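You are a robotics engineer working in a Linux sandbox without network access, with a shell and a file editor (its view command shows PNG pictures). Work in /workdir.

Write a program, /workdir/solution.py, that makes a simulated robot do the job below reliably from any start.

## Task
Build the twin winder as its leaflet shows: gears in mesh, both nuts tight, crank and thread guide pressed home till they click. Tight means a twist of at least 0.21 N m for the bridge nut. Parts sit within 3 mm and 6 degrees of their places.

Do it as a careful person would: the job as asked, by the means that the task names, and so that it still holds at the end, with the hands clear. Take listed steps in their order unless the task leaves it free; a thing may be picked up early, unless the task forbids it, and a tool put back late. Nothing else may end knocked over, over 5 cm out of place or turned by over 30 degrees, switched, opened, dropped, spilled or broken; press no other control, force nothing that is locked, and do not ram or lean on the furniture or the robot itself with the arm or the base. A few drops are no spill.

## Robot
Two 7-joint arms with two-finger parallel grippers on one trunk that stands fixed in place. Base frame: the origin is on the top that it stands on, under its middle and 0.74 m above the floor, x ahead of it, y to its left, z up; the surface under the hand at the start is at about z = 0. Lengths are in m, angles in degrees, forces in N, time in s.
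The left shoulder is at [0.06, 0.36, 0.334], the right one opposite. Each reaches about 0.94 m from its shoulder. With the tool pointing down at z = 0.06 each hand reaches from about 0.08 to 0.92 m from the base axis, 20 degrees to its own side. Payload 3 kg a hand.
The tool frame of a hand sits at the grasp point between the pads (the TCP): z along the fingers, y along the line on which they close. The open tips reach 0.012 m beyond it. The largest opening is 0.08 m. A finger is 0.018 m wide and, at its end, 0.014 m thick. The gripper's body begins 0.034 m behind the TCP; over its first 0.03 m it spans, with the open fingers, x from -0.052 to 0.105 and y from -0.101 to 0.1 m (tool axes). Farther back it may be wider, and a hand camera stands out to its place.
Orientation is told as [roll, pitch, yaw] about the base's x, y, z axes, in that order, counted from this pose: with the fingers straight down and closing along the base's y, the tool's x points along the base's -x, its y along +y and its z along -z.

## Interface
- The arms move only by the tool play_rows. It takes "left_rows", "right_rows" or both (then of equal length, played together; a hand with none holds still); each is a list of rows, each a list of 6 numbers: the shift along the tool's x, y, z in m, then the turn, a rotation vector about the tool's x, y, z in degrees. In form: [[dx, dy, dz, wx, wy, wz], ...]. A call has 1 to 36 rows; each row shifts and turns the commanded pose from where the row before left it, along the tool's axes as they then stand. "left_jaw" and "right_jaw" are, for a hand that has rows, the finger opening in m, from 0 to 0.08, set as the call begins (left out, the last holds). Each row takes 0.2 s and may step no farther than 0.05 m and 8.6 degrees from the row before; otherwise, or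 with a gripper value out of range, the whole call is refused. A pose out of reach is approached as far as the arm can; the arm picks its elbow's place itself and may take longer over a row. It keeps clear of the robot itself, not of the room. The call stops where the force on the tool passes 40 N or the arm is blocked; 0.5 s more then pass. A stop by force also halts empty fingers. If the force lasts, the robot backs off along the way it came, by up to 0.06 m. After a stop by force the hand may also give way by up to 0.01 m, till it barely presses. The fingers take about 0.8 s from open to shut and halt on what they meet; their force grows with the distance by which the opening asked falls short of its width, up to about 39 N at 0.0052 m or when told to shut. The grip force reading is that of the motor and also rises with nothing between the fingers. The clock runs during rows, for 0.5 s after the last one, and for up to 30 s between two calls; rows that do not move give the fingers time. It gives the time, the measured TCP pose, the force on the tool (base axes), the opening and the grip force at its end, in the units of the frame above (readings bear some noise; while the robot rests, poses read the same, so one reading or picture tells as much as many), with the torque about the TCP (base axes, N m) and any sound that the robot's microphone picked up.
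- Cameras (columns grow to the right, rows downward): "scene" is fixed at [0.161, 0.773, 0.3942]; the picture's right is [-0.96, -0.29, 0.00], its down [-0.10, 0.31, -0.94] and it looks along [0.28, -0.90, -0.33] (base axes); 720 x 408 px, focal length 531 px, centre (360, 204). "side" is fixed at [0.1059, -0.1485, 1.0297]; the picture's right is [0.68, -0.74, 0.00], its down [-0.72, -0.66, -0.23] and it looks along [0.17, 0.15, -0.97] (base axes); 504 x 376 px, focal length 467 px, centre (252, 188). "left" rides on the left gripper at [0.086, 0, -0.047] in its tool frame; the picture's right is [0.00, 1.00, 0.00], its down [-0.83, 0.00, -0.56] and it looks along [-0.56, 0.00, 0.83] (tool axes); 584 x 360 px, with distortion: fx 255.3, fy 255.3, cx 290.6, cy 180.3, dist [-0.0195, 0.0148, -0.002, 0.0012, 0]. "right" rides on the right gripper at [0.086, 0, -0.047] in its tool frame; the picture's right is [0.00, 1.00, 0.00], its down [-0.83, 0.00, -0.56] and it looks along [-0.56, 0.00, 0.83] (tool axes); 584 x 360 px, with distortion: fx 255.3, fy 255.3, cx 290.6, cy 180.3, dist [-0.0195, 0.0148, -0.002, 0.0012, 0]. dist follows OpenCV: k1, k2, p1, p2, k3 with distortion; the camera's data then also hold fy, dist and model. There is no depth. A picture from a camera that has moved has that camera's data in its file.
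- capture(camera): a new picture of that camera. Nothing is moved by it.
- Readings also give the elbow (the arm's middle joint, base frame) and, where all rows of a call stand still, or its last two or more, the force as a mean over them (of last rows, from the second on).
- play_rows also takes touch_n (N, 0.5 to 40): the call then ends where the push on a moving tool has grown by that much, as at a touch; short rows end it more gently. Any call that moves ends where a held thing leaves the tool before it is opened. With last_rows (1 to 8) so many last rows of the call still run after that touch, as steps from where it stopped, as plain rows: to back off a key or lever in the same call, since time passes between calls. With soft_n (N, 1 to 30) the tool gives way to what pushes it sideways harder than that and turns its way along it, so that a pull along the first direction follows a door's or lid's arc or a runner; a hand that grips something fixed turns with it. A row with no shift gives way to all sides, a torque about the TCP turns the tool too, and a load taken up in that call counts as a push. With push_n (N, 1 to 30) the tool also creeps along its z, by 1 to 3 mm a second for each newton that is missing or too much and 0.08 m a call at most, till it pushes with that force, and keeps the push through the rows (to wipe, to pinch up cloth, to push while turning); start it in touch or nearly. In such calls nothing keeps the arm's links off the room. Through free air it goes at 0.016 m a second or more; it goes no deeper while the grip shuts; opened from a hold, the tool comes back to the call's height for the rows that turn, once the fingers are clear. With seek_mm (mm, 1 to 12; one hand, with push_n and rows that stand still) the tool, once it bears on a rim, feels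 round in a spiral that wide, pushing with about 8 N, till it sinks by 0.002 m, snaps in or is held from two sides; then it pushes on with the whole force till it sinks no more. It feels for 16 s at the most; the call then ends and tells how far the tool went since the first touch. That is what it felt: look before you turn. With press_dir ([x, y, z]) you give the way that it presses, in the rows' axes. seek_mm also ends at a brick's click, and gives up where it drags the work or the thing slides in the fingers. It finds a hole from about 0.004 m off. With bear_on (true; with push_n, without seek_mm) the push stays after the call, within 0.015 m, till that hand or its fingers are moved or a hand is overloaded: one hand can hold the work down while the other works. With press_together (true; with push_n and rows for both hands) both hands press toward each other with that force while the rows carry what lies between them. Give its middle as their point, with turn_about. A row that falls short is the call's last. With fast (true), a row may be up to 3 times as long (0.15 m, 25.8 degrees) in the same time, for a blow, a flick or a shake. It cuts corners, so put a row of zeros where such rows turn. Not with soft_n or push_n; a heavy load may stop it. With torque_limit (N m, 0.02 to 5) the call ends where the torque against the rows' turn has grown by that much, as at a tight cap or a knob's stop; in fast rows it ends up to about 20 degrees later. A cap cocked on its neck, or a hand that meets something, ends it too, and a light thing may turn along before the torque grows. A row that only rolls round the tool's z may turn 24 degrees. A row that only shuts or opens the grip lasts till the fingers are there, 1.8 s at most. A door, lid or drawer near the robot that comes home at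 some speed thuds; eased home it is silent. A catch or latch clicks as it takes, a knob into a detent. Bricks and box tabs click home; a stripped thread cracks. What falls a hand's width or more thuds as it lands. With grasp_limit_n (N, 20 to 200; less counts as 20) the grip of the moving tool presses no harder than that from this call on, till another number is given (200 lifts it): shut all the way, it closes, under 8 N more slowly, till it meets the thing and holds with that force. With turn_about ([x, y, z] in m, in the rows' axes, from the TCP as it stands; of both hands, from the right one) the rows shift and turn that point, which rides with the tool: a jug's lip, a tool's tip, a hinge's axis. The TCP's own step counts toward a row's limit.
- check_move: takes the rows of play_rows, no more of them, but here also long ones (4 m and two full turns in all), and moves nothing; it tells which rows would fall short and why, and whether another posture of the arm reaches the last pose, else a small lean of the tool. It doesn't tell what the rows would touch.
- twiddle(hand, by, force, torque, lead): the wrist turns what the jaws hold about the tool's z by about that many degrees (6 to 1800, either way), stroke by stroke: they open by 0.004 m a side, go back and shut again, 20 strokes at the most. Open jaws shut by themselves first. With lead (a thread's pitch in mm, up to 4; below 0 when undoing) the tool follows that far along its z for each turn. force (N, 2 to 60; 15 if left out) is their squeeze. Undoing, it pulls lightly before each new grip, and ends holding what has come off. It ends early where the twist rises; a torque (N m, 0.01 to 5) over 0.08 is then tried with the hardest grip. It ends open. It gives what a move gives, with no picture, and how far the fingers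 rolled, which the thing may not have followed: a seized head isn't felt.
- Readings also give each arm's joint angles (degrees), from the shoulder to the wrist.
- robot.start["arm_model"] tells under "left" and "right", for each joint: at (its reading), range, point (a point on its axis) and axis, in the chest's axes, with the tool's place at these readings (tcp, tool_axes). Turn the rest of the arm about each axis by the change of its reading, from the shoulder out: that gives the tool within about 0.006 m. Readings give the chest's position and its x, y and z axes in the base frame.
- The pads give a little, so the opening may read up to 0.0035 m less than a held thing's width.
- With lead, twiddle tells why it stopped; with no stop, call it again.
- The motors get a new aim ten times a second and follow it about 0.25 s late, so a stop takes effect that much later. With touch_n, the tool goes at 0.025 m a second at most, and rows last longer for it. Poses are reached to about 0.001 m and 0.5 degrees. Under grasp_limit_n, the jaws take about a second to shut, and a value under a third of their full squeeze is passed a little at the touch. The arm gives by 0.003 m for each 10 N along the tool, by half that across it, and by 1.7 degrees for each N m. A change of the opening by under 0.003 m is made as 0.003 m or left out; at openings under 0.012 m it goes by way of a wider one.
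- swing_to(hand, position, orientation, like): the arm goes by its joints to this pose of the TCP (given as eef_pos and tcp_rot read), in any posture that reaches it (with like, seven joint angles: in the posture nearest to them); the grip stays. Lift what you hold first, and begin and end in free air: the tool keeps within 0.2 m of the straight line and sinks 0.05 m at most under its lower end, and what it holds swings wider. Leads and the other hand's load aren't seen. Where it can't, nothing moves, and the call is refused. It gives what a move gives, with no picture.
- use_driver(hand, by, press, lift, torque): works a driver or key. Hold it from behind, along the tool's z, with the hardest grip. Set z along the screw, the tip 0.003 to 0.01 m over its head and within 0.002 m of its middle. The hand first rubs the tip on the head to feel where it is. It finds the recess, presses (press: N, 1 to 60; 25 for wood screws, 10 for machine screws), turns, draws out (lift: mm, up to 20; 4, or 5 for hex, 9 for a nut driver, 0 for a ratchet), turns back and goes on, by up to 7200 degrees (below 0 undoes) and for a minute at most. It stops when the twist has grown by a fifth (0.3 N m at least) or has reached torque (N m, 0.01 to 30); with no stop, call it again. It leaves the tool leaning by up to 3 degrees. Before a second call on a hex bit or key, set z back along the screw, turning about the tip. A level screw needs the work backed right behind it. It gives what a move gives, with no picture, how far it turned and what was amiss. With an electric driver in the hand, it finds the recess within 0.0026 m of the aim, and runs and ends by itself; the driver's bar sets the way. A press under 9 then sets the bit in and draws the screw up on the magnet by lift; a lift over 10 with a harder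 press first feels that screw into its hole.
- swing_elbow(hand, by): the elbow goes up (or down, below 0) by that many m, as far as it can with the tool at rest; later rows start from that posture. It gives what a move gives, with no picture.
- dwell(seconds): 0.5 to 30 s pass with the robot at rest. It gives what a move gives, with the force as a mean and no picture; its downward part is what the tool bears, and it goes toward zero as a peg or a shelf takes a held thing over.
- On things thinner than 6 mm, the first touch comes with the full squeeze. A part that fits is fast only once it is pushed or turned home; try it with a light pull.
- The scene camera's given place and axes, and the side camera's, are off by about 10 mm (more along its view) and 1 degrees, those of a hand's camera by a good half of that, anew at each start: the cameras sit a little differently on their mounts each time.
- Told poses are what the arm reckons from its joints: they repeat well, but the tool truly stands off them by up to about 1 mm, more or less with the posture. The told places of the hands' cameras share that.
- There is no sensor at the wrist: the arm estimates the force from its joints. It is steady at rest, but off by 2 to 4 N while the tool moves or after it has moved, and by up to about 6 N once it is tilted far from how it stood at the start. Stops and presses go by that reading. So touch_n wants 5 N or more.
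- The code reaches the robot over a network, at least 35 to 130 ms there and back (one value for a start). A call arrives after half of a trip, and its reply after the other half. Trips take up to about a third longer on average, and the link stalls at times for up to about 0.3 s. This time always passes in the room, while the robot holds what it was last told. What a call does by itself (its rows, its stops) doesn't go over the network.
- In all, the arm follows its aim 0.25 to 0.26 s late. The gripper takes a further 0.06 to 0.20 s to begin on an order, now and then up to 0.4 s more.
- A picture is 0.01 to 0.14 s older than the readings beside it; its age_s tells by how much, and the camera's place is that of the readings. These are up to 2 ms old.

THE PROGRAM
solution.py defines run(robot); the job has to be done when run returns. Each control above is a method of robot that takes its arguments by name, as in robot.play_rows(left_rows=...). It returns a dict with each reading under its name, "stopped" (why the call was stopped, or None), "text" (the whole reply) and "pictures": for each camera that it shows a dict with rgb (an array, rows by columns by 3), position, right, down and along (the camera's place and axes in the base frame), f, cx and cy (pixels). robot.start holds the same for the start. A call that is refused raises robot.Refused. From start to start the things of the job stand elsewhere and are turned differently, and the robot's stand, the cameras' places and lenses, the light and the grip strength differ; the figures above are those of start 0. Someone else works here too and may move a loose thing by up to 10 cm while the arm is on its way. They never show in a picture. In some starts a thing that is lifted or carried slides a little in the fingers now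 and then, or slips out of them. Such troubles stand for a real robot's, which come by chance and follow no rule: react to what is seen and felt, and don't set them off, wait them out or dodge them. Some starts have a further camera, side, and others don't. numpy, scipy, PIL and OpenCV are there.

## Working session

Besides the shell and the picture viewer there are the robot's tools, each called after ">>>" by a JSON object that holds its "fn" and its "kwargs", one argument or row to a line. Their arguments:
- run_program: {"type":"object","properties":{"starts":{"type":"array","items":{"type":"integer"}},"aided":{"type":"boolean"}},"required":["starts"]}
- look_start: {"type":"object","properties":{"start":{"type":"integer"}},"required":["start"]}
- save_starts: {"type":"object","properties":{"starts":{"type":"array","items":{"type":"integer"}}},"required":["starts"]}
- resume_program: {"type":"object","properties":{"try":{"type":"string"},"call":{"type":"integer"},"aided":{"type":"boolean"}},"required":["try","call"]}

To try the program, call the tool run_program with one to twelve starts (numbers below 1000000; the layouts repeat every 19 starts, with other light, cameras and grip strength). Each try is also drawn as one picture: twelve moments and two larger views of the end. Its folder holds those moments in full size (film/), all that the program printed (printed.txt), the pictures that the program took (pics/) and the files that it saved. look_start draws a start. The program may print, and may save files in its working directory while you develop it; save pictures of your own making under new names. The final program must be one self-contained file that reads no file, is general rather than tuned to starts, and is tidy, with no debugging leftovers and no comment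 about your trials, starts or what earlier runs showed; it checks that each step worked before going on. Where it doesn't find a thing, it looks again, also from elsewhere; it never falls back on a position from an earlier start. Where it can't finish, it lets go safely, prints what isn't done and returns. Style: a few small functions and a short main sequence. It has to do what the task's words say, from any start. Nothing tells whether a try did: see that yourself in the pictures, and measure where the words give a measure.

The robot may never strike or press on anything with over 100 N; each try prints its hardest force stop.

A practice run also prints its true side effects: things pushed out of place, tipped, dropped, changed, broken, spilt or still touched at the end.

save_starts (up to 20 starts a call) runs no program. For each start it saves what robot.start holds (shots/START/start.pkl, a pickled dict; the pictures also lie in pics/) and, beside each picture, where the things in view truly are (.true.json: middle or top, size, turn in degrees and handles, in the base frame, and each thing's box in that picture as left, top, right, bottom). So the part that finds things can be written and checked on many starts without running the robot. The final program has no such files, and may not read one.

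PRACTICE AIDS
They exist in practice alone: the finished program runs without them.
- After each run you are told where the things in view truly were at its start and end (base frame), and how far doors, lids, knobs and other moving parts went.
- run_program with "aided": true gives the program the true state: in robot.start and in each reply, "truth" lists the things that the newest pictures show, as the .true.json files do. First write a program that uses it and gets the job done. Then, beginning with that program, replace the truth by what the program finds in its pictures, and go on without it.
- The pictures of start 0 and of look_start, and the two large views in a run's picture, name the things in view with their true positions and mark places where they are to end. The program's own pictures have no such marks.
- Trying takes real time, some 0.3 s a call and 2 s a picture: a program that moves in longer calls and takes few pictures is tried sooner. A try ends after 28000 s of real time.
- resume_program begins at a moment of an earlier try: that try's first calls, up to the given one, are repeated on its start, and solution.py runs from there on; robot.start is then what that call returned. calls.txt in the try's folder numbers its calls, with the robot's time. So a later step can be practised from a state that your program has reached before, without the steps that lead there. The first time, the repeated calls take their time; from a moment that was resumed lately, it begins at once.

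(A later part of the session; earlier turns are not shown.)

```bash
cd /workdir && sed -n 1,420p solution.py
```

```text
"""Builds the twin winder. Lengths are in mm, angles in degrees, poses are 4 x 4 matrices."""
import contextlib
import copy
import functools
import itertools
import operator
from dataclasses import dataclass

import cv2
import numpy as np
from scipy import ndimage
from scipy.spatial.transform import Rotation

# ---------------------------------------------------------------- poses


def shift(x=0.0, y=0.0, z=0.0):
    pose = np.eye(4)
    pose[:3, 3] = x, y, z
    return pose


def turn(x=0.0, y=0.0, z=0.0):
    """The pose of a rotation vector."""
    pose = np.eye(4)
    pose[:3, :3] = cv2.Rodrigues(np.radians([x, y, z]))[0]
    return pose


def rotvec(pose):
    axis = (pose - pose.mT)[..., [2, 0, 1], [1, 2, 0]]
    angle = np.arctan2(norm(axis, axis=-1), np.linalg.trace(pose[..., :3, :3]) - 1)
    return unit(axis) * np.degrees(angle)[..., None]


def nudge(step):
    return shift(*step[:3]) @ turn(*step[3:])


def apply(pose, points):
    return points @ pose[..., :3, :3].mT + pose[..., None, :3, 3]


def unit(vectors):
    return vectors / (norm(vectors, axis=-1, keepdims=True) + 1e-9)


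def tilt_of(pose):
    return np.degrees(np.arccos(np.clip(pose[..., 2, 2], -1, 1)))


def yaw_of(pose):
    return np.degrees(np.arctan2(pose[1, 0], pose[0, 0]))


def wrapped(angle, period=360.0):
    return (angle + period / 2) % period - period / 2


inv, norm, first = np.linalg.inv, np.linalg.norm, operator.itemgetter(0)
FLIP = turn(y=180)

# ---------------------------------------------------------------- shapes

# Each paint's log lightness, redness and yellowness against the mat, and how much these vary.
PAINTS = {"black": (-1.0, 0, -0.09, 0.27, 0.06, 0.08), "brass": (-0.5, 0.17, 0.6, 0.4, 0.08, 0.2),
          "grey": (-0.15, -0.01, -0.11, 0.33, 0.045, 0.05), "green": (-0.8, -0.42, 0.01, 0.35, 0.14, 0.09),
          "orange": (-0.5, 0.47, 0.5, 0.4, 0.11, 0.19), "red": (-0.85, 0.68, 0.23, 0.35, 0.19, 0.08),
          "wood": (-0.2, 0.12, 0.24, 0.25, 0.06, 0.06), "mat": (-0.03, 0.005, 0.01, 0.2, 0.035, 0.045),
          "shade": (-0.6, 0.05, 0.05, 0.35, 0.05, 0.06), "table": (-0.68, 0.2, 0.11, 0.25, 0.07, 0.08),
          "grain": (-0.65, 0.3, 0.26, 0.2, 0.06, 0.07), "blue": (-0.4, -0.3, -0.45, 0.3, 0.1, 0.12),
          "cloth": (-0.4, -0.1, 0.12, 0.35, 0.05, 0.08)}
PART_PAINTS = 7


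@dataclass
class Solid:
    """An upright box, or the cylinder inside it, with the outlines that its top and foot show."""
    low: tuple
    high: tuple
    radius: float
    paint: str
    outlines: list
    holes: tuple = ()
    smooth: bool = False


def ring(x, y, radius, count=24):
    angles = np.arange(count) * 2 * np.pi / count
    return np.c_[x + radius * np.cos(angles), y + radius * np.sin(angles)]


def rod(radius, foot, top, paint="grey", x=0, y=0, bore=0):
    return Solid((x - radius, y - radius, foot), (x + radius, y + radius, top), radius, paint,
                 [ring(x, y, radius, 12 if radius < 5 else 24)], ((x, y, bore),) if bore else (), True)


def box(half_x, half_y, foot, top, paint="grey", x=0, y=0, holes=()):
    corners = np.array([[-1, -1], [1, -1], [1, 1], [-1, 1]]) * [half_x, half_y] + [x, y]
    return Solid((*corners[0], foot), (*corners[2], top), 1e4, paint, [corners], holes)


def wheel(teeth, foot, top, paint):
    """A spur wheel of module 2 with a tooth on its x axis."""
    tooth = np.array([teeth - 2.6 - 1.9j, teeth + 1.4 - 0.5j, teeth + 1.4 + 0.5j, teeth - 2.6 + 1.9j])
    outline = np.outer(np.exp(2j * np.pi * np.arange(teeth) / teeth), tooth).ravel()
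    return Solid((-teeth, -teeth, foot), (teeth, teeth, top), teeth - 0.5, paint,
                 [np.c_[outline.real, outline.imag]])


def edge_samples(outline, spacing):
    """Points along a closed outline, with their outward normals."""
    samples = []
    for start, end in zip(outline, np.roll(outline, -1, axis=0)):
        count = max(1, round(norm(end - start) / spacing))
        along = unit(end - start)
        samples += [(*(start + (end - start) * (i + 0.5) / count), along[1], -along[0]) for i in range(count)]
    return samples


class Shape:
    """A union of solids, the most striking one first.

    It looks the same after a turn by `period` about its axis (0: after any), and upside down if `reversible`.
    After the turns `near_misses` it looks nearly the same.
    """

    def __init__(self, *solids, spacing=3.0, period=0, reversible=False, near_misses=(), toothless=None):
        self.period, self.reversible, self.near_misses = period, reversible, near_misses
        self.toothless = toothless or self
        self.low = np.array([s.low for s in solids], float)
        self.high = np.array([s.high for s in solids], float)
        self.radius = np.array([s.radius for s in solids], float)
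        self.paints = np.array([list(PAINTS).index(s.paint) for s in solids])
        self.centre = (self.low + self.high) / 2
        self.middle = (self.low.min(0) + self.high.max(0)) / 2
        self.half = self.high.max(0) - self.middle
        self.size = norm(self.half)
        rims, flanks, skin = [], [], []
        for index, solid in enumerate(solids):
            foot, top = solid.low[2], solid.high[2]
            levels = np.linspace(foot, top, 2 * max(1, round((top - foot) / spacing * 1.5)) + 1)[1::2]
            around = edge_samples(solid.outlines[0], spacing)
            bores = [s for hole in solid.holes for s in edge_samples(ring(*hole, 16)[::-1], 9)]
            for z, up in ((foot, -1), (top, 1)):
                rims += [(x, y, z, nx, ny, 0, 0, 0, up) for x, y, nx, ny in around + bores]
                skin += [(x - 2 * nx, y - 2 * ny, z, 0, 0, up, index) for x, y, nx, ny in around[1::2]]
            skin += [(x, y, z, nx, ny, 0, index) for x, y, nx, ny in around[1::2] for z in levels[::2]]
            if solid.smooth:
                flanks += [(*self.centre[index, :2], z, side * solid.radius) for z in levels for side in (-1, 1)]
        self.rims, self.flanks, self.skin = np.array(rims), np.reshape(flanks, (-1, 4)), np.array(skin)
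        self.rims = self.rims[self.distance(self.rims[:, :3]) > -1.9]
        self.points = np.float32(np.insert(np.r_[self.rims[:, :3], self.skin[:, :3], self.centre].T, 3, 1, 0))

    def distance(self, points):
        return self.distances(points).min(-1)

    def distances(self, points):
        x, y, z = (abs(points[..., i, None] - self.centre[:, i]) for i in range(3))
        half_x, half_y, half_z = (self.high - self.centre).T
        side, cap = np.maximum(np.maximum(x - half_x, y - half_y), np.sqrt(x * x + y * y) - self.radius), z - half_z
        return np.where((side > 0) & (cap > 0), np.sqrt(side * side + cap * cap), np.maximum(side, cap))

    def hides(self, points, eye, skin=0.25):
        """Which points the eye cannot see for this shape."""
        rays = (eye - points + 1e-7)[:, None]
        ends = (self.low + skin - points[:, None]) / rays, (self.high - skin - points[:, None]) / rays
        offset, flat = points[:, None, :2] - self.centre[:, :2], rays[..., :2]
        square = (flat ** 2).sum(-1)
        nearest = -(offset * flat).sum(-1) / square
        half = np.sqrt(np.maximum(nearest ** 2 - ((offset ** 2).sum(-1) - (self.radius - skin) ** 2) / square, 0))
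        enter = np.maximum(np.minimum(*ends).max(-1), np.maximum(nearest - half, 0))
        leave = np.minimum(np.maximum(*ends).min(-1), np.minimum(nearest + half, 1))
        return (leave > enter).any(1)

    def contour(self, eye):
        """The edge points that the eye sees, and their tangents."""
        points, side, cap = np.split(self.rims, 3, axis=1)
        faces = np.any([((eye - points) * normal).sum(1) > 0 for normal in (side, cap)], 0)
        points, tangents = points[faces], np.cross(cap, side)[faces]
        towards = (eye - self.flanks[:, :3]) * [1, 1, 0]
        radius = self.flanks[:, 3:]
        lean = np.clip(radius / (norm(towards, axis=1, keepdims=True) + 1e-6), -1, 1)
        out = unit(towards) * lean + np.cross([0, 0, 1], unit(towards)) * np.sqrt(1 - lean ** 2)
        points = np.r_[points, self.flanks[:, :3] + out * radius]
        tangents = np.r_[tangents, np.tile([0, 0, 1], (len(out), 1))]
        seen = ~self.hides(points, eye)
        return points[seen], tangents[seen]

    def surface(self, eye, up):
        """The surface points that face both the eye and the light from above, and their paints."""
        normals = self.skin[:, 3:6]
        skin = self.skin[((unit(eye - self.skin[:, :3]) * normals).sum(1) > 0.3) & (normals @ up > 0.3)]
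        skin = skin[~self.hides(skin[:, :3], eye)]
        return skin[:, :3], self.paints[skin[:, 6].astype(int)]

# ---------------------------------------------------------------- the kit, in the frame of its base plate

COLOURS = ("red", "green")
MAT_TOP, PLATE_TOP, PARTS_TOP = 9.0, 25.0, 100.0
GEAR_ROW, REEL_ROW = -22, 38
GEAR_YS, POST_YS, REEL_YS, GUIDE_Y = (-50, -20, 10, 52), (100, -100), (10, -50), 75

PLATE = Shape(box(60, 120, PLATE_TOP - 0.6, PLATE_TOP,
                  holes=[*((GEAR_ROW, y, 8.5) for y in GEAR_YS), (REEL_ROW, GUIDE_Y, 5.3)]),
              *(rod(4, PLATE_TOP, PLATE_TOP + 51, x=GEAR_ROW, y=y) for y in POST_YS),
              *(rod(2.9, PLATE_TOP, PLATE_TOP + 41, x=REEL_ROW, y=y) for y in REEL_YS), spacing=4)
MAT = Shape(box(155, 360, 0, MAT_TOP, x=4), spacing=40)
HOLDERS = Shape(box(121, 16, MAT_TOP, 25, x=-2.5, y=245), box(18, 16.5, MAT_TOP, 25, x=50, y=-255),
                box(60, 120, MAT_TOP, PLATE_TOP - 1), *(box(25.5, 5, MAT_TOP, 19, x=125, y=y) for y in (-75, 75)),
                *(box(68.5, 12, MAT_TOP, 17.5, y=y) for y in (-105, 105)), box(12, 128.5, MAT_TOP, 17.5), spacing=8)
TABLE = Shape(box(1000, 1000, -100, 0), spacing=2000)
# The arms keep out of what lies past the table's ends and over its far right corner.
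BEYOND, CORNER = Shape(box(1000, 200, 0, 1000), spacing=2000), Shape(box(200, 300, 0, 260, x=580, y=-630), spacing=60)
LEAFLET, LEAFLET_POSE = Shape(box(60, 207, 0, 305, x=60), spacing=20), shift(172) @ turn(y=30)
CLOTH = Shape(box(140, 130, 0, 80, x=20, y=550), spacing=100)


def gear(teeth, paint, shoulder, top):
    axle = [rod(7.5, 22, 36, paint), rod(4, 0.3, shoulder), *[rod(2.8, shoulder, top - 0.5)] * (top > shoulder + 1)]
    return Shape(wheel(teeth, 14, 22, paint), *axle, period=360 / teeth, near_misses=np.divide((-90, 90, 180), teeth),
                 toothless=Shape(rod(teeth, 14, 22, paint), *axle))


def reel(paint):
    return Shape(rod(14.9, 4, 44, paint), rod(15.5, 0, 4, "wood", bore=3.6), rod(15.5, 44, 48, "wood", bore=3.6),
                 reversible=True)


SHAPES = {
    "bush": Shape(rod(7.8, 0.2, 17.8, "brass", bore=4.4), reversible=True),
    "big gear": gear(30, "grey", 70, 80),
    "spindle gear": gear(12, "black", 49, 65),
    "idler gear": gear(18, "orange", 49.5, 50),
    "spacer": Shape(rod(9, 0, 32, bore=4.4), reversible=True),
    "bar": Shape(box(16, 114, 0, 8, holes=[*((0, y, 5) for y in GEAR_YS), *((0, y, 4.5) for y in POST_YS)]),
                 period=360, near_misses=[180]),
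    "nut": Shape(rod(14.7, 5, 14, "brass", bore=4), rod(8, 0, 5, "brass", bore=4)),
    "guide": Shape(rod(9, 43, 52), rod(9, 35, 39), rod(5, 0, 43)),
    "red reel": reel("red"),
    "green reel": reel("green"),
    "red bobbin": Shape(rod(12.5, 0, 13, "red", bore=3.3), reversible=True),
    "green bobbin": Shape(rod(12.5, 0, 13, "green", bore=3.3), reversible=True),
    "crank": Shape(rod(7.3, 8, 27, "red", x=30), rod(5.5, 4, 8, "red", x=30), rod(10, 0, 11, bore=3),
                   box(14.5, 6.8, 0, 4, x=21), period=360),
}
# The leaflet's order, with the place of each part's foot.
STEPS = [*(("bush", shift(GEAR_ROW, y, 15)) for y in GEAR_YS),
         *((f"{kind} gear", shift(GEAR_ROW, y, 19))
           for kind, y in zip(("spindle", "idler", "spindle", "big"), GEAR_YS)),
         *(("spacer", shift(GEAR_ROW, y, PLATE_TOP)) for y in POST_YS),
         ("bar", shift(GEAR_ROW, 0, 57)),
         *(("nut", shift(GEAR_ROW, y, 65)) for y in POST_YS),
         ("guide", shift(REEL_ROW, GUIDE_Y, 16)),
         *((f"{colour} reel", shift(REEL_ROW, y, PLATE_TOP)) for colour, y in zip(COLOURS, REEL_YS)),
         *((f"{colour} bobbin", shift(GEAR_ROW, y, 68)) for colour, y in zip(COLOURS, REEL_YS)),
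         ("crank", shift(GEAR_ROW, GEAR_YS[-1], 90) @ turn(z=-90))]


@dataclass
class Fit:
    """How a part goes home: the height over its seat at which it meets its mate, and the push (N) and twist that
    work it down. For a part that may sit tight also the force (N) to press it with, the height of the face to
    press on and the gap that the fingertips leave for a pin there."""
    entry: float
    push: float
    twist: float
    press: float = 0.0
    face: float = 0.0
    gap: float = 13.0
    clicks: bool = False
    tries: int = 15

    @property
    def started(self):
        """The height under which the part may be let go. What is pressed later need not be home by then."""
        return self.entry - (4 if self.push else 2) if self.press else 3


FITS = {"bush": Fit(10, 12, 10, 12, 18, gap=0), "big gear": Fit(14, 8, 2, tries=9),
        "spindle gear": Fit(14, 8, 4, tries=9), "idler gear": Fit(14, 8, 3, tries=9),
        "spacer": Fit(51, 14, 6, 12, 32), "bar": Fit(42, 14, 0.4), "nut": Fit(11, 0, 0, 8, 14),
        "guide": Fit(9, 8, 5, 31, 53, gap=0, clicks=True, tries=5),
        "crank": Fit(9, 8, 3, 31, 11, gap=0, clicks=True),
        **{f"{colour} reel": Fit(41, 14, 6, 12, 48) for colour in COLOURS},
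        **{f"{colour} bobbin": Fit(16, 14, 6, 12, 13) for colour in COLOURS}}


class Part:
    """A piece of the kit. Its pose is None while it is carried or lost."""

    def __init__(self, kind, place):
        self.kind, self.place, self.shape, self.fit = kind, place, SHAPES[kind], FITS[kind]
        self.pose = self.last_seen = None
        self.fitted, self.tried, self.fumbles = False, [], 0

    def lose(self, near):
        self.pose, self.last_seen = None, near

# ---------------------------------------------------------------- seeing


class View:
    """An undistorted picture with the camera's pose. `screens` are the shapes that may hide things in it."""

    def __init__(self, picture, arm):
        self.lens = np.array([[picture["f"], 0, picture["cx"]],
                              [0, picture.get("fy", picture["f"]), picture["cy"]], [0, 0, 1]])
        self.size = picture["rgb"].shape[1::-1]
        maps = cv2.initUndistortRectifyMap(self.lens, np.array(picture.get("dist", np.zeros(5)), float), None,
                                           self.lens, self.size, cv2.CV_32FC1)
        self.rgb = cv2.remap(np.ascontiguousarray(picture["rgb"]), *maps, cv2.INTER_CUBIC,
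                             borderMode=cv2.BORDER_REPLICATE)
        self.log = np.log(cv2.GaussianBlur(self.rgb.astype(np.float32), (0, 0), 0.6) + 40)
        self.told = shift(*np.multiply(picture["position"], 1000))
        axes = np.transpose([picture["right"], picture["down"], picture["along"]])
        self.told[:3, :3] = Rotation.from_matrix(axes).as_matrix()
        self.screens = []
        self.correct(arm)

    def correct(self, arm):
        self.pose, self.palette = arm.told_error @ self.told @ arm.mount_error, arm.palette

    def pixels(self, in_camera):
        return (in_camera @ self.lens.T)[..., :2] / np.maximum(in_camera[..., 2:], 1e-3)

    def project(self, points):
        return self.pixels(apply(inv(self.pose), points))

    def on_level(self, pixels, level):
        rays = np.c_[pixels, np.ones(len(pixels))] @ inv(self.lens).T @ self.pose[:3, :3].T
        return self.pose[:3, 3] + rays * (level - self.pose[2, 3]) / np.minimum(rays[:, 2:], -0.01)

    def paints(self):
        return self.palette[tuple(cv2.split(cv2.GaussianBlur(self.rgb, (0, 0), 0.6) // 4))]

    def blurred(self, image=None):
        """This view with its picture, or another in its place, blurred enough to smooth a gear's teeth."""
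        view = copy.copy(self)
        view.log = cv2.GaussianBlur(self.log if image is None else image, (0, 0), 1.6)
        return view

    def shows(self, points, screens=()):
        pixels = self.project(points)
        shown = ((pixels > 4) & (pixels < np.subtract(self.size, 5))).all(-1)
        for shape, pose in [*self.screens, *screens]:
            local = apply(inv(pose), np.r_[points[shown], [self.pose[:3, 3]]])
            shown[shown] = ~shape.hides(local[:-1], local[-1])
        return shown


def sample(image, pixels):
    """Image values at an array of places that has two leading axes."""
    return cv2.remap(image, pixels.astype(np.float32), None, cv2.INTER_LINEAR, borderMode=cv2.BORDER_REPLICATE)


def palette_for(mat_colour):
    """A table of the likeliest paint for every colour, for a camera that shows the mat in this log colour."""
    colours = np.log(np.indices((64, 64, 64)).transpose(1, 2, 3, 0) * 4 + 41.5) - mat_colour
    colours = colours @ [[1 / 3, 1, 0.5], [1 / 3, -1, 0.5], [1 / 3, 0, -1]]
    return np.argmax([(8 + (((colours - paint[:3]) / paint[3:]) ** 2).sum(-1)) ** -6 / np.prod(paint[3:])
                      for paint in PAINTS.values()], 0).astype(np.uint8)


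def outline_in(view, shape, pose, screens=()):
    """The shape's visible edge points (in its own frame), their pixels and their normals in the picture."""
    relative = inv(view.pose) @ pose
    points, tangents = shape.contour(inv(relative)[:3, 3])
    shown = view.shows(apply(pose, points), screens)
    points, tangents = points[shown], tangents[shown]
    pixels = view.pixels(apply(relative, points))
    along = unit(view.pixels(apply(relative, points + 0.1 * tangents)) - pixels)
    return points, pixels, along[:, ::-1] * [1, -1]


def nearest_edges(view, pixels, normals, reach):
    """How far along each normal the best edge lies, and how clear it is."""
    steps = np.arange(-reach - 1, reach + 1.1, 0.5)
    profile = sample(view.log, pixels[:, None] + steps[:, None] * normals[:, None])
    slope = norm(profile[:, 2:] - profile[:, :-2], axis=-1)
    before, peak, after = slope[:, :-2], slope[:, 1:-1], slope[:, 2:]
    clear = (peak >= before) * (peak > after) * peak ** 2 / (peak ** 2 + 0.05 ** 2)
    best = np.arange(len(pixels)), (clear * np.exp(-(steps[2:-2] / reach) ** 2)).argmax(1)
    between = 0.25 * (after - before)[best] / np.maximum((2 * peak - before - after)[best], 1e-6)
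    return steps[2:-2][best[1]] + np.clip(between, -0.25, 0.25), clear[best]


def fit(shape, views, model, spread, reaches, screens=(), start=0.0):
    """Finds the numbers for which model(numbers, view), the shape's pose, lies on the pictures' edges.

    `spread` tells how far from zero each number is expected, `reaches` how far to look for edges in each round.
    """
    spread = np.array(spread, float)
    numbers = np.zeros(len(spread)) + start
    for reach in reaches:
        slopes, misses, weights = [np.zeros((0, len(spread)))], [[]], [[]]
        for view in views:
            points, pixels, normals = outline_in(view, shape, model(numbers, view), screens)
            if len(points):
                varied = np.array([model(numbers + 0.01 * step, view) for step in np.eye(len(spread))])
                slopes.append(((view.project(apply(varied, points)) - pixels) * normals).sum(-1).T / 0.01)
                miss, clear = nearest_edges(view, pixels, normals, reach)
                misses.append(miss)
                weights.append(clear)
        slopes, misses, weights = map(np.concatenate, (slopes, misses, weights))
        step = np.zeros(len(spread))
        for tolerance in (reach, reach / 2, reach / 4, reach / 4):
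            weighed = slopes.T * weights / (1 + ((misses - slopes @ step) / tolerance) ** 2) ** 2 / reach ** 2
            step = np.linalg.solve(weighed @ slopes + np.diag(spread ** -2), weighed @ misses - numbers / spread ** 2)
        numbers = numbers + step
    return numbers


def likeness(shape, pose, views, screens=()):
    """From 0 to 1: how well the pictures' edges and paints bear out that the shape is there."""
    edges, paints = [np.zeros(5)], [[0]]
    for view in views:
        _, pixels, normals = outline_in(view, shape, pose, screens)
        if len(pixels):
```

```bash
cd /workdir && cat src/g_robot.py src/h_bench.py src/m_main.py
```

```text
# ---------------------------------------------------------------- driving one arm

REST = np.array([0, -8, 0, 143, 0, 50, 0])
# Bends of shoulder, elbow and wrist that hold the hand high over the table.
RAISED = ((-14, 129, 65), (12, 103, 65), (-30, 148, 55), (-25, 105, 75), (-45, 160, 55))


class Setback(Exception):
    """A step did not work out as planned."""


class Arm:
    """An arm's readings and moves. `aim` is the pose last commanded, `load` the part in its fingers."""

    def __init__(self, robot, side, cameras):
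        self.robot, self.side = robot, side
        self.mount_error, self.told_error, self.heard = np.eye(4), np.eye(4), ""
        self.palette = self.load = self.in_hand = self.grasp = self.other = None
        self.knocks = 0
        chest = shift(*np.multiply(robot.start["chest position"], 1000))
        chest[:3, :3] = Rotation.from_matrix(np.transpose(robot.start["chest axes"])).as_matrix()
        self.chain = Chain(robot.start["arm_model"][side], chest)
        self.outward = np.sign(self.chain.foot[1, 3])
        rests = np.array([[bearing * self.outward * round(self.chain.axes[0, 2]), *REST[1:]]
                          for bearing in range(30, 160, 4)])
        hands = hand_at(self.chain.tools(rests), 80)
        room = np.minimum(self.chain.own_room(rests, cameras), clearance(hands, cameras, 25.0))
        self.rests = rests[room > room.max() - 1]
        self.read(robot.start)

    def read(self, reply, aim=None):
        """Takes in a call's readings, and tells whether the call ran to its end."""
        self.reply, self.joints = reply, np.array(reply[f"{self.side}_joint angles"])
        self.gap = reply[f"{self.side}_finger_gap"] * 1000
        self.tool = shift(*np.multiply(reply[f"{self.side}_eef_pos"], 1000))
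        self.tool[:3, :3] = Rotation.from_euler("xyz", reply[f"{self.side}_tcp_rot"], degrees=True).as_matrix()
        self.tool = self.told_error @ self.tool @ FLIP
        self.heard += str(reply.get("heard", ""))
        ended = not reply["stopped"] and "out of reach" not in reply["text"]
        self.aim = aim if ended and aim is not None else self.tool
        return ended

    def stopped_by(self, *causes):
        return any(cause in str(self.reply["stopped"]) for cause in causes)

    def lag(self):
        """What to add to an aim to make up for how far the tool falls short of it."""
        return self.aim @ inv(self.tool)

    def turned(self, angle):
        """The tool's pose after a turn about the load's axis."""
        return self.tool @ self.in_hand @ turn(z=angle) @ inv(self.in_hand)

    def hand(self):
        return hand_at(self.tool, self.gap)

    def parked(self):
        return self.tool[1, 3] * self.outward > 480 and abs(self.joints - REST)[1:].max() < 10

    def rest(self, work=np.eye(4)):
        """A posture out of the other arm's way. Where that works near this shoulder, it faces right away."""
        x, y = (self.chain.foot - work)[:2, 3]
        if np.hypot(x, y) > 280 and self.parked():
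            return self.joints
        bearing = 70 if np.hypot(x, y) > 280 else np.clip(np.degrees(np.arctan2(y * self.outward, x)) % 360, 70, 158)
        return min(self.rests, key=lambda joints: abs(abs(joints[0]) - bearing))

    def move(self, *targets, step=11.0, jaw=None, wait=0, **options):
        """Goes from pose to pose, by at most `step` a row, then waits so many rows. Tells whether it arrived."""
        rows = []
        for start, end in itertools.pairwise([self.aim, *targets]):
            way = inv(start) @ end
            count = int(max(norm(way[:3, 3]) / step, norm(rotvec(way)) / min(8, 2 * step))) + 1
            spin = rotvec(way) / count
            rows += [[*(turn(*-i * spin)[:3, :3] @ way[:3, 3] / count / 1000), *spin] for i in range(count)]
        rows = np.r_[rows, np.zeros((wait, 6))].tolist()
        if jaw is not None:
            options[f"{self.side}_jaw"] = float(np.clip(jaw, 0, 80)) / 1000
        if "push_n" in options:
            options["press_dir"] = (-self.aim[2, :3]).tolist()
        for at in range(0, len(rows), 36):
            reply = self.robot.play_rows(**{f"{self.side}_rows": rows[at:at + 36]}, **options)
            if not self.read(reply, None if "push_n" in options else targets[-1]):
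                return False
        return True

    def swing(self, joints):
        """Goes to the posture by the joints, or else by rows along the same way. Tells whether it arrived."""
        tools = self.chain.tools(np.linspace(self.joints, joints, 13))
        angles = Rotation.from_matrix((tools[-1] @ FLIP)[:3, :3]).as_euler("xyz", degrees=True)
        try:
            reply = self.robot.swing_to(hand=self.side, position=(tools[-1, :3, 3] / 1000).tolist(),
                                        orientation=angles.tolist(), like=joints.tolist())
            self.read(reply, self.told_error @ tools[-1])
        except self.robot.Refused:
            self.move(*self.told_error @ tools[1:]); log("  by rows", joints.round(), self.joints)
        if self.stopped_by("force", "blocked"):
            self.knocks += 1
            raise Setback(f"the {self.side} arm met something on its way")
        return norm((self.tool - tools[-1])[:3] * [50, 50, 50, 1]) < 8

    def view(self):
        view = View(self.robot.capture(camera=self.side)["pictures"][self.side], self)
        view.screens.append((fingers(round(self.gap)), self.tool))
        return view

# ---------------------------------------------------------------- the bench: what stands where, and how to get about


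class Bench:
    """Both arms and all that is known about the things in front of them."""

    def __init__(self, robot):
        self.cameras = [(FIXED_CAMERA, shift(*np.multiply(picture["position"], 1000)))
                        for name, picture in robot.start["pictures"].items() if name not in SIDES]
        self.robot, self.arms = robot, [Arm(robot, side, self.cameras) for side in SIDES]
        self.arms[0].other, self.arms[1].other = self.arms[::-1]
        self.plate, self.parts = None, [Part(*step) for step in STEPS]

    def clicked(self):
        return any(sound in arm.heard for sound in ("click", "snap") for arm in self.arms)

    def furniture(self):
        room = [(TABLE, np.eye(4)), *((BEYOND, shift(y=y)) for y in (1150, -1150)), *self.cameras, *self.tall_things()]
        return room if self.plate is None else [*room, (CLOTH, self.plate), (CORNER, self.plate)]

    def tall_things(self):
        body = [(TRUNK, np.eye(4)), *((FOOT, arm.chain.foot) for arm in self.arms)]
        return body if self.plate is None else [*body, (LEAFLET, self.plate @ LEAFLET_POSE)]

    def things(self, *but):
        kit = [] if self.plate is None else [(shape, self.plate) for shape in (MAT, HOLDERS, PLATE)]
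        return kit + [(part.shape, part.pose) for part in self.parts if part.pose is not None and part not in but]

    def around(self, point, radius, *but):
        """What stands on the table or the mat within that radius of the point."""
        return [(shape, pose) for shape, pose in self.things(*but)[1:] + self.tall_things()
                if shape.distance(apply(inv(pose), point[None]))[0] < radius]

    def ground(self, points):
        """The height of the table, the mat or a holder under each point."""
        x, y, _ = np.moveaxis(apply(inv(self.plate), points), -1, 0)
        return np.max([high[2] * ((x > low[0]) & (x < high[0]) & (y > low[1]) & (y < high[1]))
                       for shape in (MAT, HOLDERS) for low, high in zip(shape.low, shape.high)], 0)

    def room(self, arm, joints, other_joints):
        return np.minimum(arm.chain.own_room(joints, self.furniture()),
                          arm.chain.shared_room(joints, arm.other.chain, np.atleast_2d(other_joints)))

    def postures(self, arm, paths, other_joints):
        """For each path of tool poses: how awkward it is at best, and the posture at its start."""
        seeds = arm.chain.seeds(paths[:, -1])
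        chosen, costs = [seeds.reshape(-1, 7)], []
        for poses in np.repeat(paths, seeds.shape[1], 0).swapaxes(0, 1)[::-1]:
            joints, reached = arm.chain.solve(poses, chosen[-1], *((9, 0) if costs else (22, 0.15)))
            room = self.room(arm, joints, other_joints)
            strain = (10 / arm.chain.margin(joints).min(1)) ** 2 + (10 / np.maximum(room, 1)) ** 2
            costs.append(np.where(reached & (room > 2), strain + abs(joints[:, [2, 4]]).sum(1) / 100, np.inf))
            chosen.append(joints)
        costs = np.max(costs, 0).reshape(seeds.shape[:2])
        best = np.arange(len(paths)), costs.argmin(1)
        return costs[best], chosen[-1].reshape(seeds.shape)[best]

    def gaps(self, arm, joints):
        """How much room the arm and its load have to spare in each of the postures."""
        tools = arm.chain.tools(joints)
        moving = hand_at(tools, arm.gap) + ([(arm.load.shape, tools @ arm.in_hand)] if arm.load else [])
        standing = [*self.furniture(), (TABLE, shift(z=80)), *self.things(arm.load), *arm.other.hand()]
        return np.minimum(self.room(arm, joints, arm.other.joints), clearance(moving, standing) - 5)

    def is_free(self, arm, start, end, slack=0.0):
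        """Whether the arm has room all the way between two postures, once it has left a tight start."""
        count = 10 + int(abs(end - start).max() / 5)
        gaps = self.gaps(arm, np.linspace(start, end, count, endpoint=False))
        return (gaps + slack > np.minimum(0, gaps[0] - 2 + np.arange(count))).all()

    def routes(self, arm, goal):
        """The free ways to a posture: straight or by raised ones, and else by scattered ones over the table."""
        straight = np.linspace(arm.joints, goal, 5)
        tools = arm.chain.tools(straight)
        tools[:, 2, 3] = 330
        raised = [[joints[0] + joints[2], lean, 0, elbow, 0, wrist, joints[6]] for lean, elbow, wrist in RAISED
                  for joints in (*straight[::2], straight[2] * (np.arange(7) == 6))]
        yield from self.routes_by(arm, np.r_[arm.chain.solve(tools, straight, 6)[0], raised], goal)
        scattered = np.random.default_rng(0).normal(np.tile(straight[::2], (200, 1)), 25)
        scattered = np.clip(scattered, *(arm.chain.range + [8, -8]).T)
        tools = arm.chain.tools(scattered)
        over_table = (tools[:, 0, 3] > -100) & (tools[:, 2, 3] < 520) & (tilt_of(tools) > 80)
        yield from self.routes_by(arm, scattered[over_table], goal)

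    def routes_by(self, arm, postures, goal):
        """The free ways to a posture by up to two of these, the shortest first."""
        stops = np.vstack([arm.joints, postures[self.gaps(arm, postures) > 3], goal])
        is_free = functools.cache(lambda start, end: self.is_free(arm, stops[start], stops[end]))
        routes = [[0, *by, -1] for count in range(3) for by in itertools.permutations(range(1, len(stops) - 1), count)]
        for route in sorted(routes, key=lambda route: (norm(np.diff(stops[route], axis=0), axis=1) + 50).sum()):
            if all(is_free(*leg) for leg in sorted(itertools.pairwise(route), key=min)):
                yield np.vstack([arm.chain.stages(*leg) for leg in itertools.pairwise(stops[route])])

    def follow(self, arm, route):
        """Tells whether the arm got to the route's end. It may stray into other postures, so each leg is checked."""
        return all(self.is_free(arm, arm.joints, stop, slack=3) and arm.swing(stop) for stop in route)

    def travel(self, arm, joints):
        for choice in (1, 1, 2, 4):
            routes = list(itertools.islice(self.routes(arm, joints), choice))
            if abs(joints - arm.joints).max() < 1 or routes and self.follow(arm, routes[-1]):
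                return
            log("NOWAY", arm.side, len(routes), arm.joints.round(), joints.round(), arm.other.joints.round())
        raise Setback(f"the {arm.side} arm found no way")

    def park(self, arm, work=np.eye(4)):
        """Clears the arm away from the place of work, after the other one if that stands in its way."""
        if next(self.routes(arm, arm.rest(work)), None) is None:
            self.travel(arm.other, arm.other.rest())
        self.travel(arm, arm.rest(work))

    def send(self, arm, joints, work):
        self.park(arm.other, work)
        self.travel(arm, joints)

    def view(self, arm):
        view = arm.view()
        view.screens += self.tall_things() + arm.other.hand()
        return view

    def look(self, arm, point, distance, bearing, slant=34):
        """A view of the point, as nearly as can be towards that bearing and at that slant from straight down."""
        offsets = np.array(list(itertools.product(range(-180, 180, 20), (0, -15, 15), (0, 40, 100))))
        tools = np.array([shift(*point) @ turn(z=bearing + yaw) @ turn(y=34 - slant + pitch) @ FLIP
                          @ shift(*-CAMERA_AT - (distance + more) * CAMERA_ALONG) for yaw, pitch, more in offsets])
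        standing = [*self.furniture(), (TABLE, shift(z=PARTS_TOP)), *arm.other.hand()]
        free = clearance(hand_at(tools, arm.gap), standing, 20) >= 20
        costs, joints = self.postures(arm, tools[:, None], arm.other.joints)
        costs = np.where(free, costs + norm(offsets / [40, 20, 60], axis=1), np.inf)
        if costs.min() == np.inf:
            raise Setback(f"the {arm.side} arm cannot look there")
        self.travel(arm, joints[costs.argmin()])
        return self.view(arm)

# ---------------------------------------------------------------- the job


def search_views(bench, part):
    """Sets of views: round where the part was last seen, and then of everything."""
    if part.last_seen is not None:
        yield look_round(bench, (*part.last_seen[:2, 3], MAT_TOP))
    views = look_round(bench, bench.plate[:3, 3])
    for arm in sorted(bench.arms, key=Arm.parked):
        bench.park(arm.other)
        views += tour(bench, arm)
    yield views


def search(bench, part):
    """Finds a lost part, which may also have come to rest on its mate."""
    for views in search_views(bench, part):
        follow_mat(bench, views)
        seat = seat_for(bench, part)
        close, screens = closest_views(views, seat[:3, 3], 6), bench.things()
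        score, pose = settle(part.shape, on_mate(part, seat, close, screens), close, screens)
        log("on mate", round(score, 2), (pose - seat)[:3, 3], len(close))
        part.pose = pose if score > 0.5 and len(close) > 2 else None
        recognise(bench, views)
        if part.pose is not None:
            log("found", part.kind, P(part.pose), getattr(part, "score", 0))
            return
    raise Setback(f"the {part.kind} is not to be seen")


def seat_for(bench, part):
    """The part's place; a wheel is turned so that its teeth fall between those of the one before."""
    wheels = [other for other in bench.parts if other.fitted and "gear" in other.kind]
    if not wheels or "gear" not in part.kind:
        return bench.plate @ part.place
    teeth = (yaw_of(inv(bench.plate) @ wheels[-1].pose) - 90) / wheels[-1].shape.period
    return bench.plate @ part.place @ turn(z=part.shape.period * (0.5 - teeth) - 90)


def drive_home(bench, part, seat):
    """Tightens or presses a part that is on its mate, as its kind needs. Tells whether it is home."""
    if not part.fit.press:
        return is_seen_home(bench, part, seat)
    if part.kind == "nut":
        return tighten(bench, seat) and press(bench, part, seat)
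    return press(bench, part, seat) and not (part.fit.gap and stands_beside(bench, part, seat))


def advance(bench, part):
    """One go at the part. Tells whether it is home."""
    if part.pose is None:
        search(bench, part)
    seat = seat_for(bench, part)
    if height_over(part, seat) > part.fit.started:
        arm, landing = pick(bench, part, seat)
        if not landing.on_seat:
            set_down(bench, arm, landing)
            return False
        insert(bench, arm, landing)
        release(arm)
    if drive_home(bench, part, seat):
        part.pose = shift(z=-height_over(part, seat)) @ part.pose
        return True
    part.lose(seat)
    raise Setback(f"the {part.kind} is not home")


def install(bench, part):
    bench.arms[0].heard = bench.arms[1].heard = ""
    for _ in range(20):
        try:
            recover(bench)
            part.fitted = advance(bench, part)
        except Setback as setback:
            print(f"Setback: {setback}."); log("SETBACK", setback)
        if part.fitted:
            checkpoint(bench, part.kind)
            return
        if sum(arm.knocks for arm in bench.arms) > 2:
            break
    raise Setback(f"the {part.kind} could not be fitted")


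def run(robot):
    bench = Bench(robot)
    try:
        survey(bench)
        for part in bench.parts:
            install(bench, part)
        print("The winder is built.")
    except (Setback, robot.Refused) as trouble:
        print(f"Stopped: {trouble}. Not done:", ", ".join(part.kind for part in bench.parts if not part.fitted))
    with contextlib.suppress(Setback, robot.Refused):
        recover(bench)
        for arm in bench.arms:
            bench.park(arm)
```

```bash
cd /workdir && cat src/k_hold.py src/l_seat.py
```

```text
# ---------------------------------------------------------------- getting a part into the hand


def locate(bench, part, views):
    """Refines the part's pose in new views, and forgets it if they don't show the part there."""
    screens = bench.around(part.pose[:3, 3], 120, part)
    guesses = [part.pose, best_shift(part.shape, part.pose, views, 1.5 * flat_grid(7), screens)]
    score, pose = max((settle(part.shape, guess, views, screens) for guess in guesses), key=first)
    log("  locate", round(score, 2), middle_of(part.shape, pose) - middle_of(part.shape, part.pose), rotvec(inv(part.pose) @ pose))
    shot(bench, views[-1], [(part.shape, pose)], screens)
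    lenient = len(part.tried) > 2 or any(arm.load for arm in bench.arms)
    part.last_seen, part.pose = part.pose, pose if score > (0.35 if lenient else 0.5) else None
    if part.pose is None:
        raise Setback(f"the {part.kind} is not where it was")


def check_hold(arm):
    part = arm.load
    if arm.gap < 2.5:
        arm.load = None
        part.lose(arm.tool)
    if arm.gap < arm.grasp.width - 4.5:
        raise Setback(f"the {part.kind} has slipped")


def take(bench, arm, part, grasp, views=()):
    """From some way off: looks, comes in and closes the fingers on the part."""
    views = [*views, bench.view(arm)]
    arm.move(part.pose @ grasp.tool @ shift(z=-STANDOFF), jaw=grasp.opening)
    locate(bench, part, [*views, bench.view(arm)])
    tool = part.pose @ grasp.tool
    if norm(rotvec(inv(arm.tool) @ tool)) > 25:
        raise Setback(f"the {part.kind} lies another way round")
    opening = grasp.opening
    if clearance(hand_at(tool[None], opening)[1:], bench.things(part)[1:])[0] < 2:
        opening -= 3.2
        arm.move(arm.aim, jaw=opening)
    if clearance(hand_at(tool[None], opening), bench.things(part) + arm.other.hand())[0] < -1.5:
        raise Setback(f"there is no room for the fingers at the {part.kind}")
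    arm.move(tool @ shift(z=8 - STANDOFF), tool, step=5, touch_n=9)
    if norm((arm.tool - tool)[:3, 3]) > 3:
        part.pose = None
        raise Setback(f"the fingers did not get round the {part.kind}")
    arm.move(arm.aim, jaw=0, wait=2)
    if not -4.5 < arm.gap - grasp.width < 4.5:
        arm.move(arm.aim, jaw=grasp.opening, wait=2)
        part.lose(tool)
        raise Setback(f"the fingers did not close on the {part.kind}")
    arm.load, arm.grasp, arm.in_hand = part, grasp, inv(arm.tool) @ part.pose


def withdraw(arm):
    back = arm.tool @ shift(z=-55)
    arm.move(back, hovering(back), step=20)


def release(arm):
    arm.load = None
    arm.move(arm.aim, jaw=arm.grasp.width + 7)
    withdraw(arm)


def sight_load(arm, view, felt=False):
    """Learns how the part sits in the fingers. One view tells its height poorly, so a height that was felt stays."""
    def slid(x, _=None):
        return arm.tool @ nudge(x) @ arm.in_hand

    def sunk(depth):
        start = np.r_[-depth * arm.tool[2, :3], 0, 0, 0]
        x = start + fit(shape, [view], lambda x, _: slid(start + x), [3, 3, 3, 1, 3, 3], [6, 4, 3, 2, 2])
        return likeness(shape, slid(x), [view]) - 0.05 * bool(depth), x

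    shape = arm.load.shape
    keep(arm, view)
    if arm.load.kind == "guide":  # It swings easily between the pads, and its bare tip hardly shows.
        found = fit(shape, [view], slid, [3, 3, 0.2, 0.5, 8, 3], [4, 3, 2, 2, 2, 2])
    else:
        _, found = max(map(sunk, (0, -3, 3) if felt else (0, 3, 6)), key=first)
        log("  free", found)
        if felt or found[2] < 1:
            found = fit(shape, [view], slid, [3, 3, 0.1, 0.5, 2, 3], [3, 2, 2], start=found)
    arm.in_hand = nudge(found) @ arm.in_hand
    log("  hand", found, round(likeness(shape, arm.tool @ arm.in_hand, [view]), 2))


def hand_over(bench, giver, handover):
    part, taker = giver.load, giver.other
    sight_load(giver, bench.view(giver))
    for hold in (Grasp(inv(giver.in_hand), giver.grasp.width), giver.grasp):
        cost, grasp, giving, taking = handover.plan(giver, hold)
        if cost < np.inf and norm((giver.in_hand @ hold.tool)[:3, 3]) < 2.5:
            break
    else:
        raise Setback(f"the {part.kind} cannot be handed over")
    bench.travel(giver, giving)
    check_hold(giver)
    part.pose = giver.tool @ giver.in_hand
    bench.travel(taker, taking)
    take(bench, taker, part, grasp, [bench.view(giver)])
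    release(giver)
    bench.park(giver)
    part.pose = None


def carry(bench, arm, landing):
    """Takes the load to above the landing, and tells the pose that it is to have there."""
    cost, pose, joints = landing.plan(arm, arm.grasp)
    if cost == np.inf:
        raise Setback(f"there is no room to set the {arm.load.kind} down")
    bench.send(arm, joints, pose)
    return pose


def set_down(bench, arm, landing):
    part = arm.load
    tool = carry(bench, arm, landing) @ inv(arm.in_hand)
    arm.move(shift(z=45) @ tool)
    arm.move(shift(z=-5) @ tool, step=3, touch_n=5)
    if (arm.tool - tool)[2, 3] > 25:
        raise Setback(f"the {part.kind} did not get down to the mat")
    part.lose(arm.tool)
    release(arm)
    recognise(bench, look_round(bench, part.last_seen[:3, 3]))


def come_over(bench, tools, opening):
    """Brings a hand to a little above the handiest of these poses. Tells the arm and that pose."""
    cramped = tightness(bench, shift(z=4) @ tools, opening + 3)
    cost, arm, tool, joints = min(((cost + effort + 2 * arm.parked(), arm, tool, joints) for arm in bench.arms
                                   for cost, tool, effort, joints in zip(cramped, tools, *strain(bench, arm, tools))),
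                                  key=first)
    if cost == np.inf:
        raise Setback("neither hand gets over the place")
    bench.send(arm, joints, tool)
    arm.move(shift(z=14) @ tool, jaw=opening)
    return arm, tool


def shoves(bench, part):
    """The pushes that would give the part more room, the best first, each with the tool poses to start from."""
    middle, points = middle_of(part.shape, part.pose), apply(part.pose, part.shape.points[:3].T)
    level = points[:, 2].min() + min(0.4 * np.ptp(points[:, 2]), 8)
    ways = spun(shift(*middle[:2], level) @ turn(z=yaw_of(bench.plate)), 45)
    ends = [(part.shape, ways @ shift(16, 0, 4) @ inv(ways) @ part.pose)]
    room = clearance(ends, bench.tall_things(), 80.0) + clearance(ends, bench.things(part)[1:], 25.0)
    stays_up = bench.ground((ways @ shift(30))[:, :3, 3]) >= min(bench.ground(middle[None])[0], MAT_TOP)
    free = stays_up & (room > np.median(room) - 3) & (clearance(ends, bench.things(part)) > -1)
    hands = np.vstack([spun(turn(y=lean), 90) for lean in (0, -15, 15, -30, 30)]) @ FLIP @ shift(z=-12)
    for way in ways[free][np.argsort(-room[free])]:
        along, across, _ = apply(inv(way), points).T
        tools = np.vstack([way @ shift(along[abs(across) < 20].min() - 19, aside) @ hands for aside in (0, -4, 4)])
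        push = shift(*24 * way[:3, 0])
        if len(tools := tools[tightness(bench, push @ tools, 0, part) < np.inf]):
            yield push, tools


def shove(bench, part):
    """Slides a part that no hand gets round a little way with the shut fingertips."""
    for push, tools in shoves(bench, part):
        with contextlib.suppress(Setback):
            arm, tool = come_over(bench, tools, 0); log("  shove", push[:3, 3], P(tool @ FLIP))
            arm.move(tool, push @ tool, step=3, touch_n=9)
            withdraw(arm)
            break
    part.lose(part.pose)


def pick(bench, part, seat):
    """Gets the part, or what is in its way, into a hand. Tells which arm has it and for what landing."""
    plan = plan_pick(bench, part, seat) if part.fumbles < 3 else None
    if plan is None:
        part.fumbles = 0
        shove(bench, part)
        raise Setback(f"no hand gets round the {part.kind}")
    part, arm, grasp, joints, goal = plan
    part.tried.append((arm, part.pose @ grasp.tool))
    part.fumbles += 1
    bench.send(arm, joints, part.pose)
    take(bench, arm, part, grasp)
    part.pose = None
    arm.move(hovering(arm.aim), step=20)
    check_hold(arm)
    part.fumbles = 0
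    if isinstance(goal, Handover):
        hand_over(bench, arm, goal)
        return arm.other, goal.landing
    return arm, goal


def recover(bench):
    """Brings the hands clear and lays down what they hold."""
    for arm in sorted(bench.arms, key=lambda arm: arm.load is not None):
        if arm.load:
            arm.load.pose = None
            arm.move(hovering(arm.tool), step=10)
            upright, as_held = (min(mat_landings(bench, arm.load, pose), key=lambda spot: spot.cost(arm, arm.grasp))
                                for pose in (np.eye(4), FLIP @ inv(arm.grasp.tool)))
            set_down(bench, arm, upright if upright.cost(arm, arm.grasp) < np.inf else as_held)
        elif arm.tool[2, 3] < HOVER - 10 or norm((arm.tool - arm.other.tool)[:3, 3]) < 100:
            withdraw(arm)

# ---------------------------------------------------------------- putting a part in its place

NUT_TORQUE, LIGHT_PUSH = 0.26, 7
# Where to aim in one try after another: across the hand camera's view and along it, where it judges less well.
AIMS = np.array(sorted(flat_grid(3)[:, :2], key=lambda aim: norm(aim * [1.9, 1]))) * [0.7, 0.85] - [0, 0.3]


def sight_plate(bench, view, screens):
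    """The plate's pose as this view has it."""
    def moved(x, _=None):
        return bench.plate @ shift(*x[:2]) @ turn(z=x[2])

    found = fit(PLATE, [view], moved, [2, 2, 0.5], [5, 3, 2, 2], screens)
    log("  plate", found)
    return moved(found)


def enter(bench, arm, place, misses):
    """Lowers the load onto its mate till it bears. Tells the pose that the tool has when the load is home."""
    part, entry = arm.load, arm.load.fit.entry
    check_hold(arm)
    arm.move(shift(z=entry + 12) @ bench.plate @ place @ inv(arm.in_hand), wait=1)
    check_hold(arm)
    view = bench.view(arm)
    view.screens += bench.things()[3:]
    sight_load(arm, view, felt=misses > 0)
    plate = sight_plate(bench, view, [(part.shape, arm.tool @ arm.in_hand)])
    shot(bench, view, [(part.shape, arm.tool @ arm.in_hand), (PLATE, plate)])
    home = shift(*turn(z=yaw_of(view.pose))[:2, :2] @ AIMS[misses]) @ plate @ place @ inv(arm.in_hand)
    log("  want", (inv(arm.told_error) @ home)[:3, 3])
    arm.move(arm.lag() @ shift(z=entry + 5) @ home, step=2.5)
    arm.move(*(arm.lag() @ shift(z=height) @ home for height in (entry + 2.5, -4)), step=2.5, touch_n=6)
    log("  height", round((arm.tool - home)[2, 3], 1))
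    check_hold(arm)
    if norm((arm.tool - home)[:2, 3]) > 3.5:
        raise Setback(f"the {part.kind} has come down beside its place")
    return home


def mesh(bench, arm, home):
    """Eases a wheel that stands on its neighbour's teeth away from them, and turns it, till it drops in."""
    tries = [shift(*away * bench.plate[:3, 1]) @ arm.turned(teeth * arm.load.shape.period)
             for away, teeth in ((1.2, 0), (2, 0), (1.6, 0.25), (1.6, -0.25), (1.6, 0.5))]
    for eased in tries:
        if 4 < (arm.tool - home)[2, 3] < 10.5:
            arm.move(shift(z=2) @ arm.tool, shift(z=2) @ eased, step=2.5)
            arm.move(shift(z=-12) @ eased, step=2.5, touch_n=6); log("  height", round((arm.tool - home)[2, 3], 1))


def work_down(arm, home):
    """Twists the load under a push till it sinks no more. Near the seat the push is light, or it would slam home."""
    way, push = arm.load.fit, LIGHT_PUSH
    for _ in range(8):
        before = arm.tool
        arm.move(*(arm.turned(way.twist * side) for side in (1, -1, 1, -1, 0)), step=2, wait=3, push_n=push)
        height, sank = (arm.tool - home)[2, 3], (before - arm.tool)[2, 3] > 0.6
        log("  height", round(height, 1))
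        if height < -3.5 or not sank and (height < 6 or push > LIGHT_PUSH):
            return
        push = LIGHT_PUSH if sank else way.push


def insert(bench, arm, landing):
    """Puts the load on its mate, aiming a little aside after each miss. Gives up if it loses track of the hold."""
    part, seat, holds = arm.load, carry(bench, arm, landing), []
    for misses in range(part.fit.tries):
        home = enter(bench, arm, inv(bench.plate) @ seat, misses)
        if "gear" in part.kind:
            mesh(bench, arm, home)
        if part.fit.push and 0.8 + 2.2 * part.fit.clicks < (arm.tool - home)[2, 3] < part.fit.entry - 1.5:
            work_down(arm, home)
        check_hold(arm)
        height = (arm.tool - home)[2, 3]
        if height < part.fit.started:
            part.pose = shift(z=max(0, height)) @ seat @ turn(z=yaw_of(inv(seat) @ arm.tool @ arm.in_hand))
            return
        holds.append(inv(arm.in_hand)[:2, 3])
        if norm(holds[-1] - holds[0]) > 4.5:
            break
        if 1.2 < height - part.fit.entry < 8:  # It bore early, so it hangs lower in the fingers than was thought.
            arm.in_hand = inv(arm.tool) @ shift(z=part.fit.entry - height) @ arm.tool @ arm.in_hand
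    raise Setback(f"the {part.kind} does not go in")


def height_over(part, seat):
    """How high the part stands over its seat; endless unless it is on its mate."""
    offset = middle_of(part.shape, part.pose) - middle_of(part.shape, seat)
    return offset[2] if norm(offset[:2]) < 2.5 and abs(part.pose[2, 2]) > 0.99 else np.inf


def press(bench, part, seat):
    """Presses on the part with the fingertips, harder if need be, and tells whether it is home."""
    height = height_over(part, seat)
    arm, tool = come_over(bench, spun(seat @ shift(z=part.fit.face + height + 12) @ FLIP), part.fit.gap)
    for force, slack in ((part.fit.press, 2), (part.fit.press + 7, 3)):
        arm.move(shift(z=-height - 18) @ tool, step=1.3, touch_n=force)
        off = abs((inv(arm.told_error) @ arm.tool - tool)[2, 3] + height)
        log("  pressed", round((inv(arm.told_error) @ arm.tool - tool)[2, 3] + height, 1), arm.heard)
        home = bench.clicked() and off < 4.5 if part.fit.clicks else off < slack
        if home:
            break
        arm.move(shift(z=6) @ arm.tool)
    withdraw(arm)
    return home


def tighten(bench, seat):
    """Runs the nut down till it stops and adds a slow stroke in the hardest grip. Tells whether it took the twist."""
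    def set_true():
        return tool @ turn(z=yaw_of(inv(tool) @ arm.tool))

    arm, tool = come_over(bench, spun(seat @ shift(z=21) @ FLIP), 42)
    for _ in range(14):
        arm.move(set_true(), step=3, touch_n=9, jaw=42)
        turning = arm.read(arm.robot.twiddle(hand=arm.side, by=480, force=40, lead=1.25, torque=NUT_TORQUE))
        if arm.gap < 22:  # The fingers have closed on the bare post.
            withdraw(arm)
            return False
        if not turning:
            break
    tight = arm.stopped_by("torque")
    arm.move(set_true() @ shift(z=3) @ turn(z=-60), step=4, jaw=38)
    arm.move(arm.aim, jaw=0, wait=2)
    end = arm.aim @ turn(z=60)
    if not tight:
        arm.move(end, step=1, torque_limit=NUT_TORQUE)
        tight = arm.stopped_by("torque")
    arm.move(end, step=1)
    arm.move(arm.aim, jaw=38, wait=2)
    withdraw(arm)
    return tight


def on_mate(part, seat, views, screens):
    """The likeliest pose of the part on the way up from its seat."""
    return best_shift(part.shape, seat, views, np.arange(0, part.fit.entry, 0.5)[:, None] * [0, 0, 1], screens)


def is_seen_home(bench, part, seat):
    views, screens = [bench.view(min(bench.arms, key=Arm.parked))], bench.things(part)
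    pose = on_mate(part, shift(z=-height_over(part, seat)) @ part.pose, views, screens)
    offset = (best_shift(part.shape, pose, views, 1.5 * flat_grid(7), screens) - seat)[:3, 3]
    log("  seated", round(likeness(part.shape, pose, views, screens), 2), offset)
    return offset[2] < 5 and norm(offset[:2]) < 3.5 and likeness(part.shape, pose, views, screens) > 0.3


def stands_beside(bench, part, seat):
    """Whether the part is seen next to its pin, where it would be just as high as on it."""
    views, screens = [bench.view(min(bench.arms, key=Arm.parked))], bench.things(part)
    pose = best_shift(part.shape, seat, views, 1.5 * flat_grid(16), screens)
    here, there = (likeness(part.shape, guess, views, screens) for guess in (seat, pose))
    log("  beside", round(here, 2), round(there, 2), (pose - seat)[:3, 3])
    return norm((pose - seat)[:2, 3]) > 8 and there > max(here + 0.1, 0.3)
```

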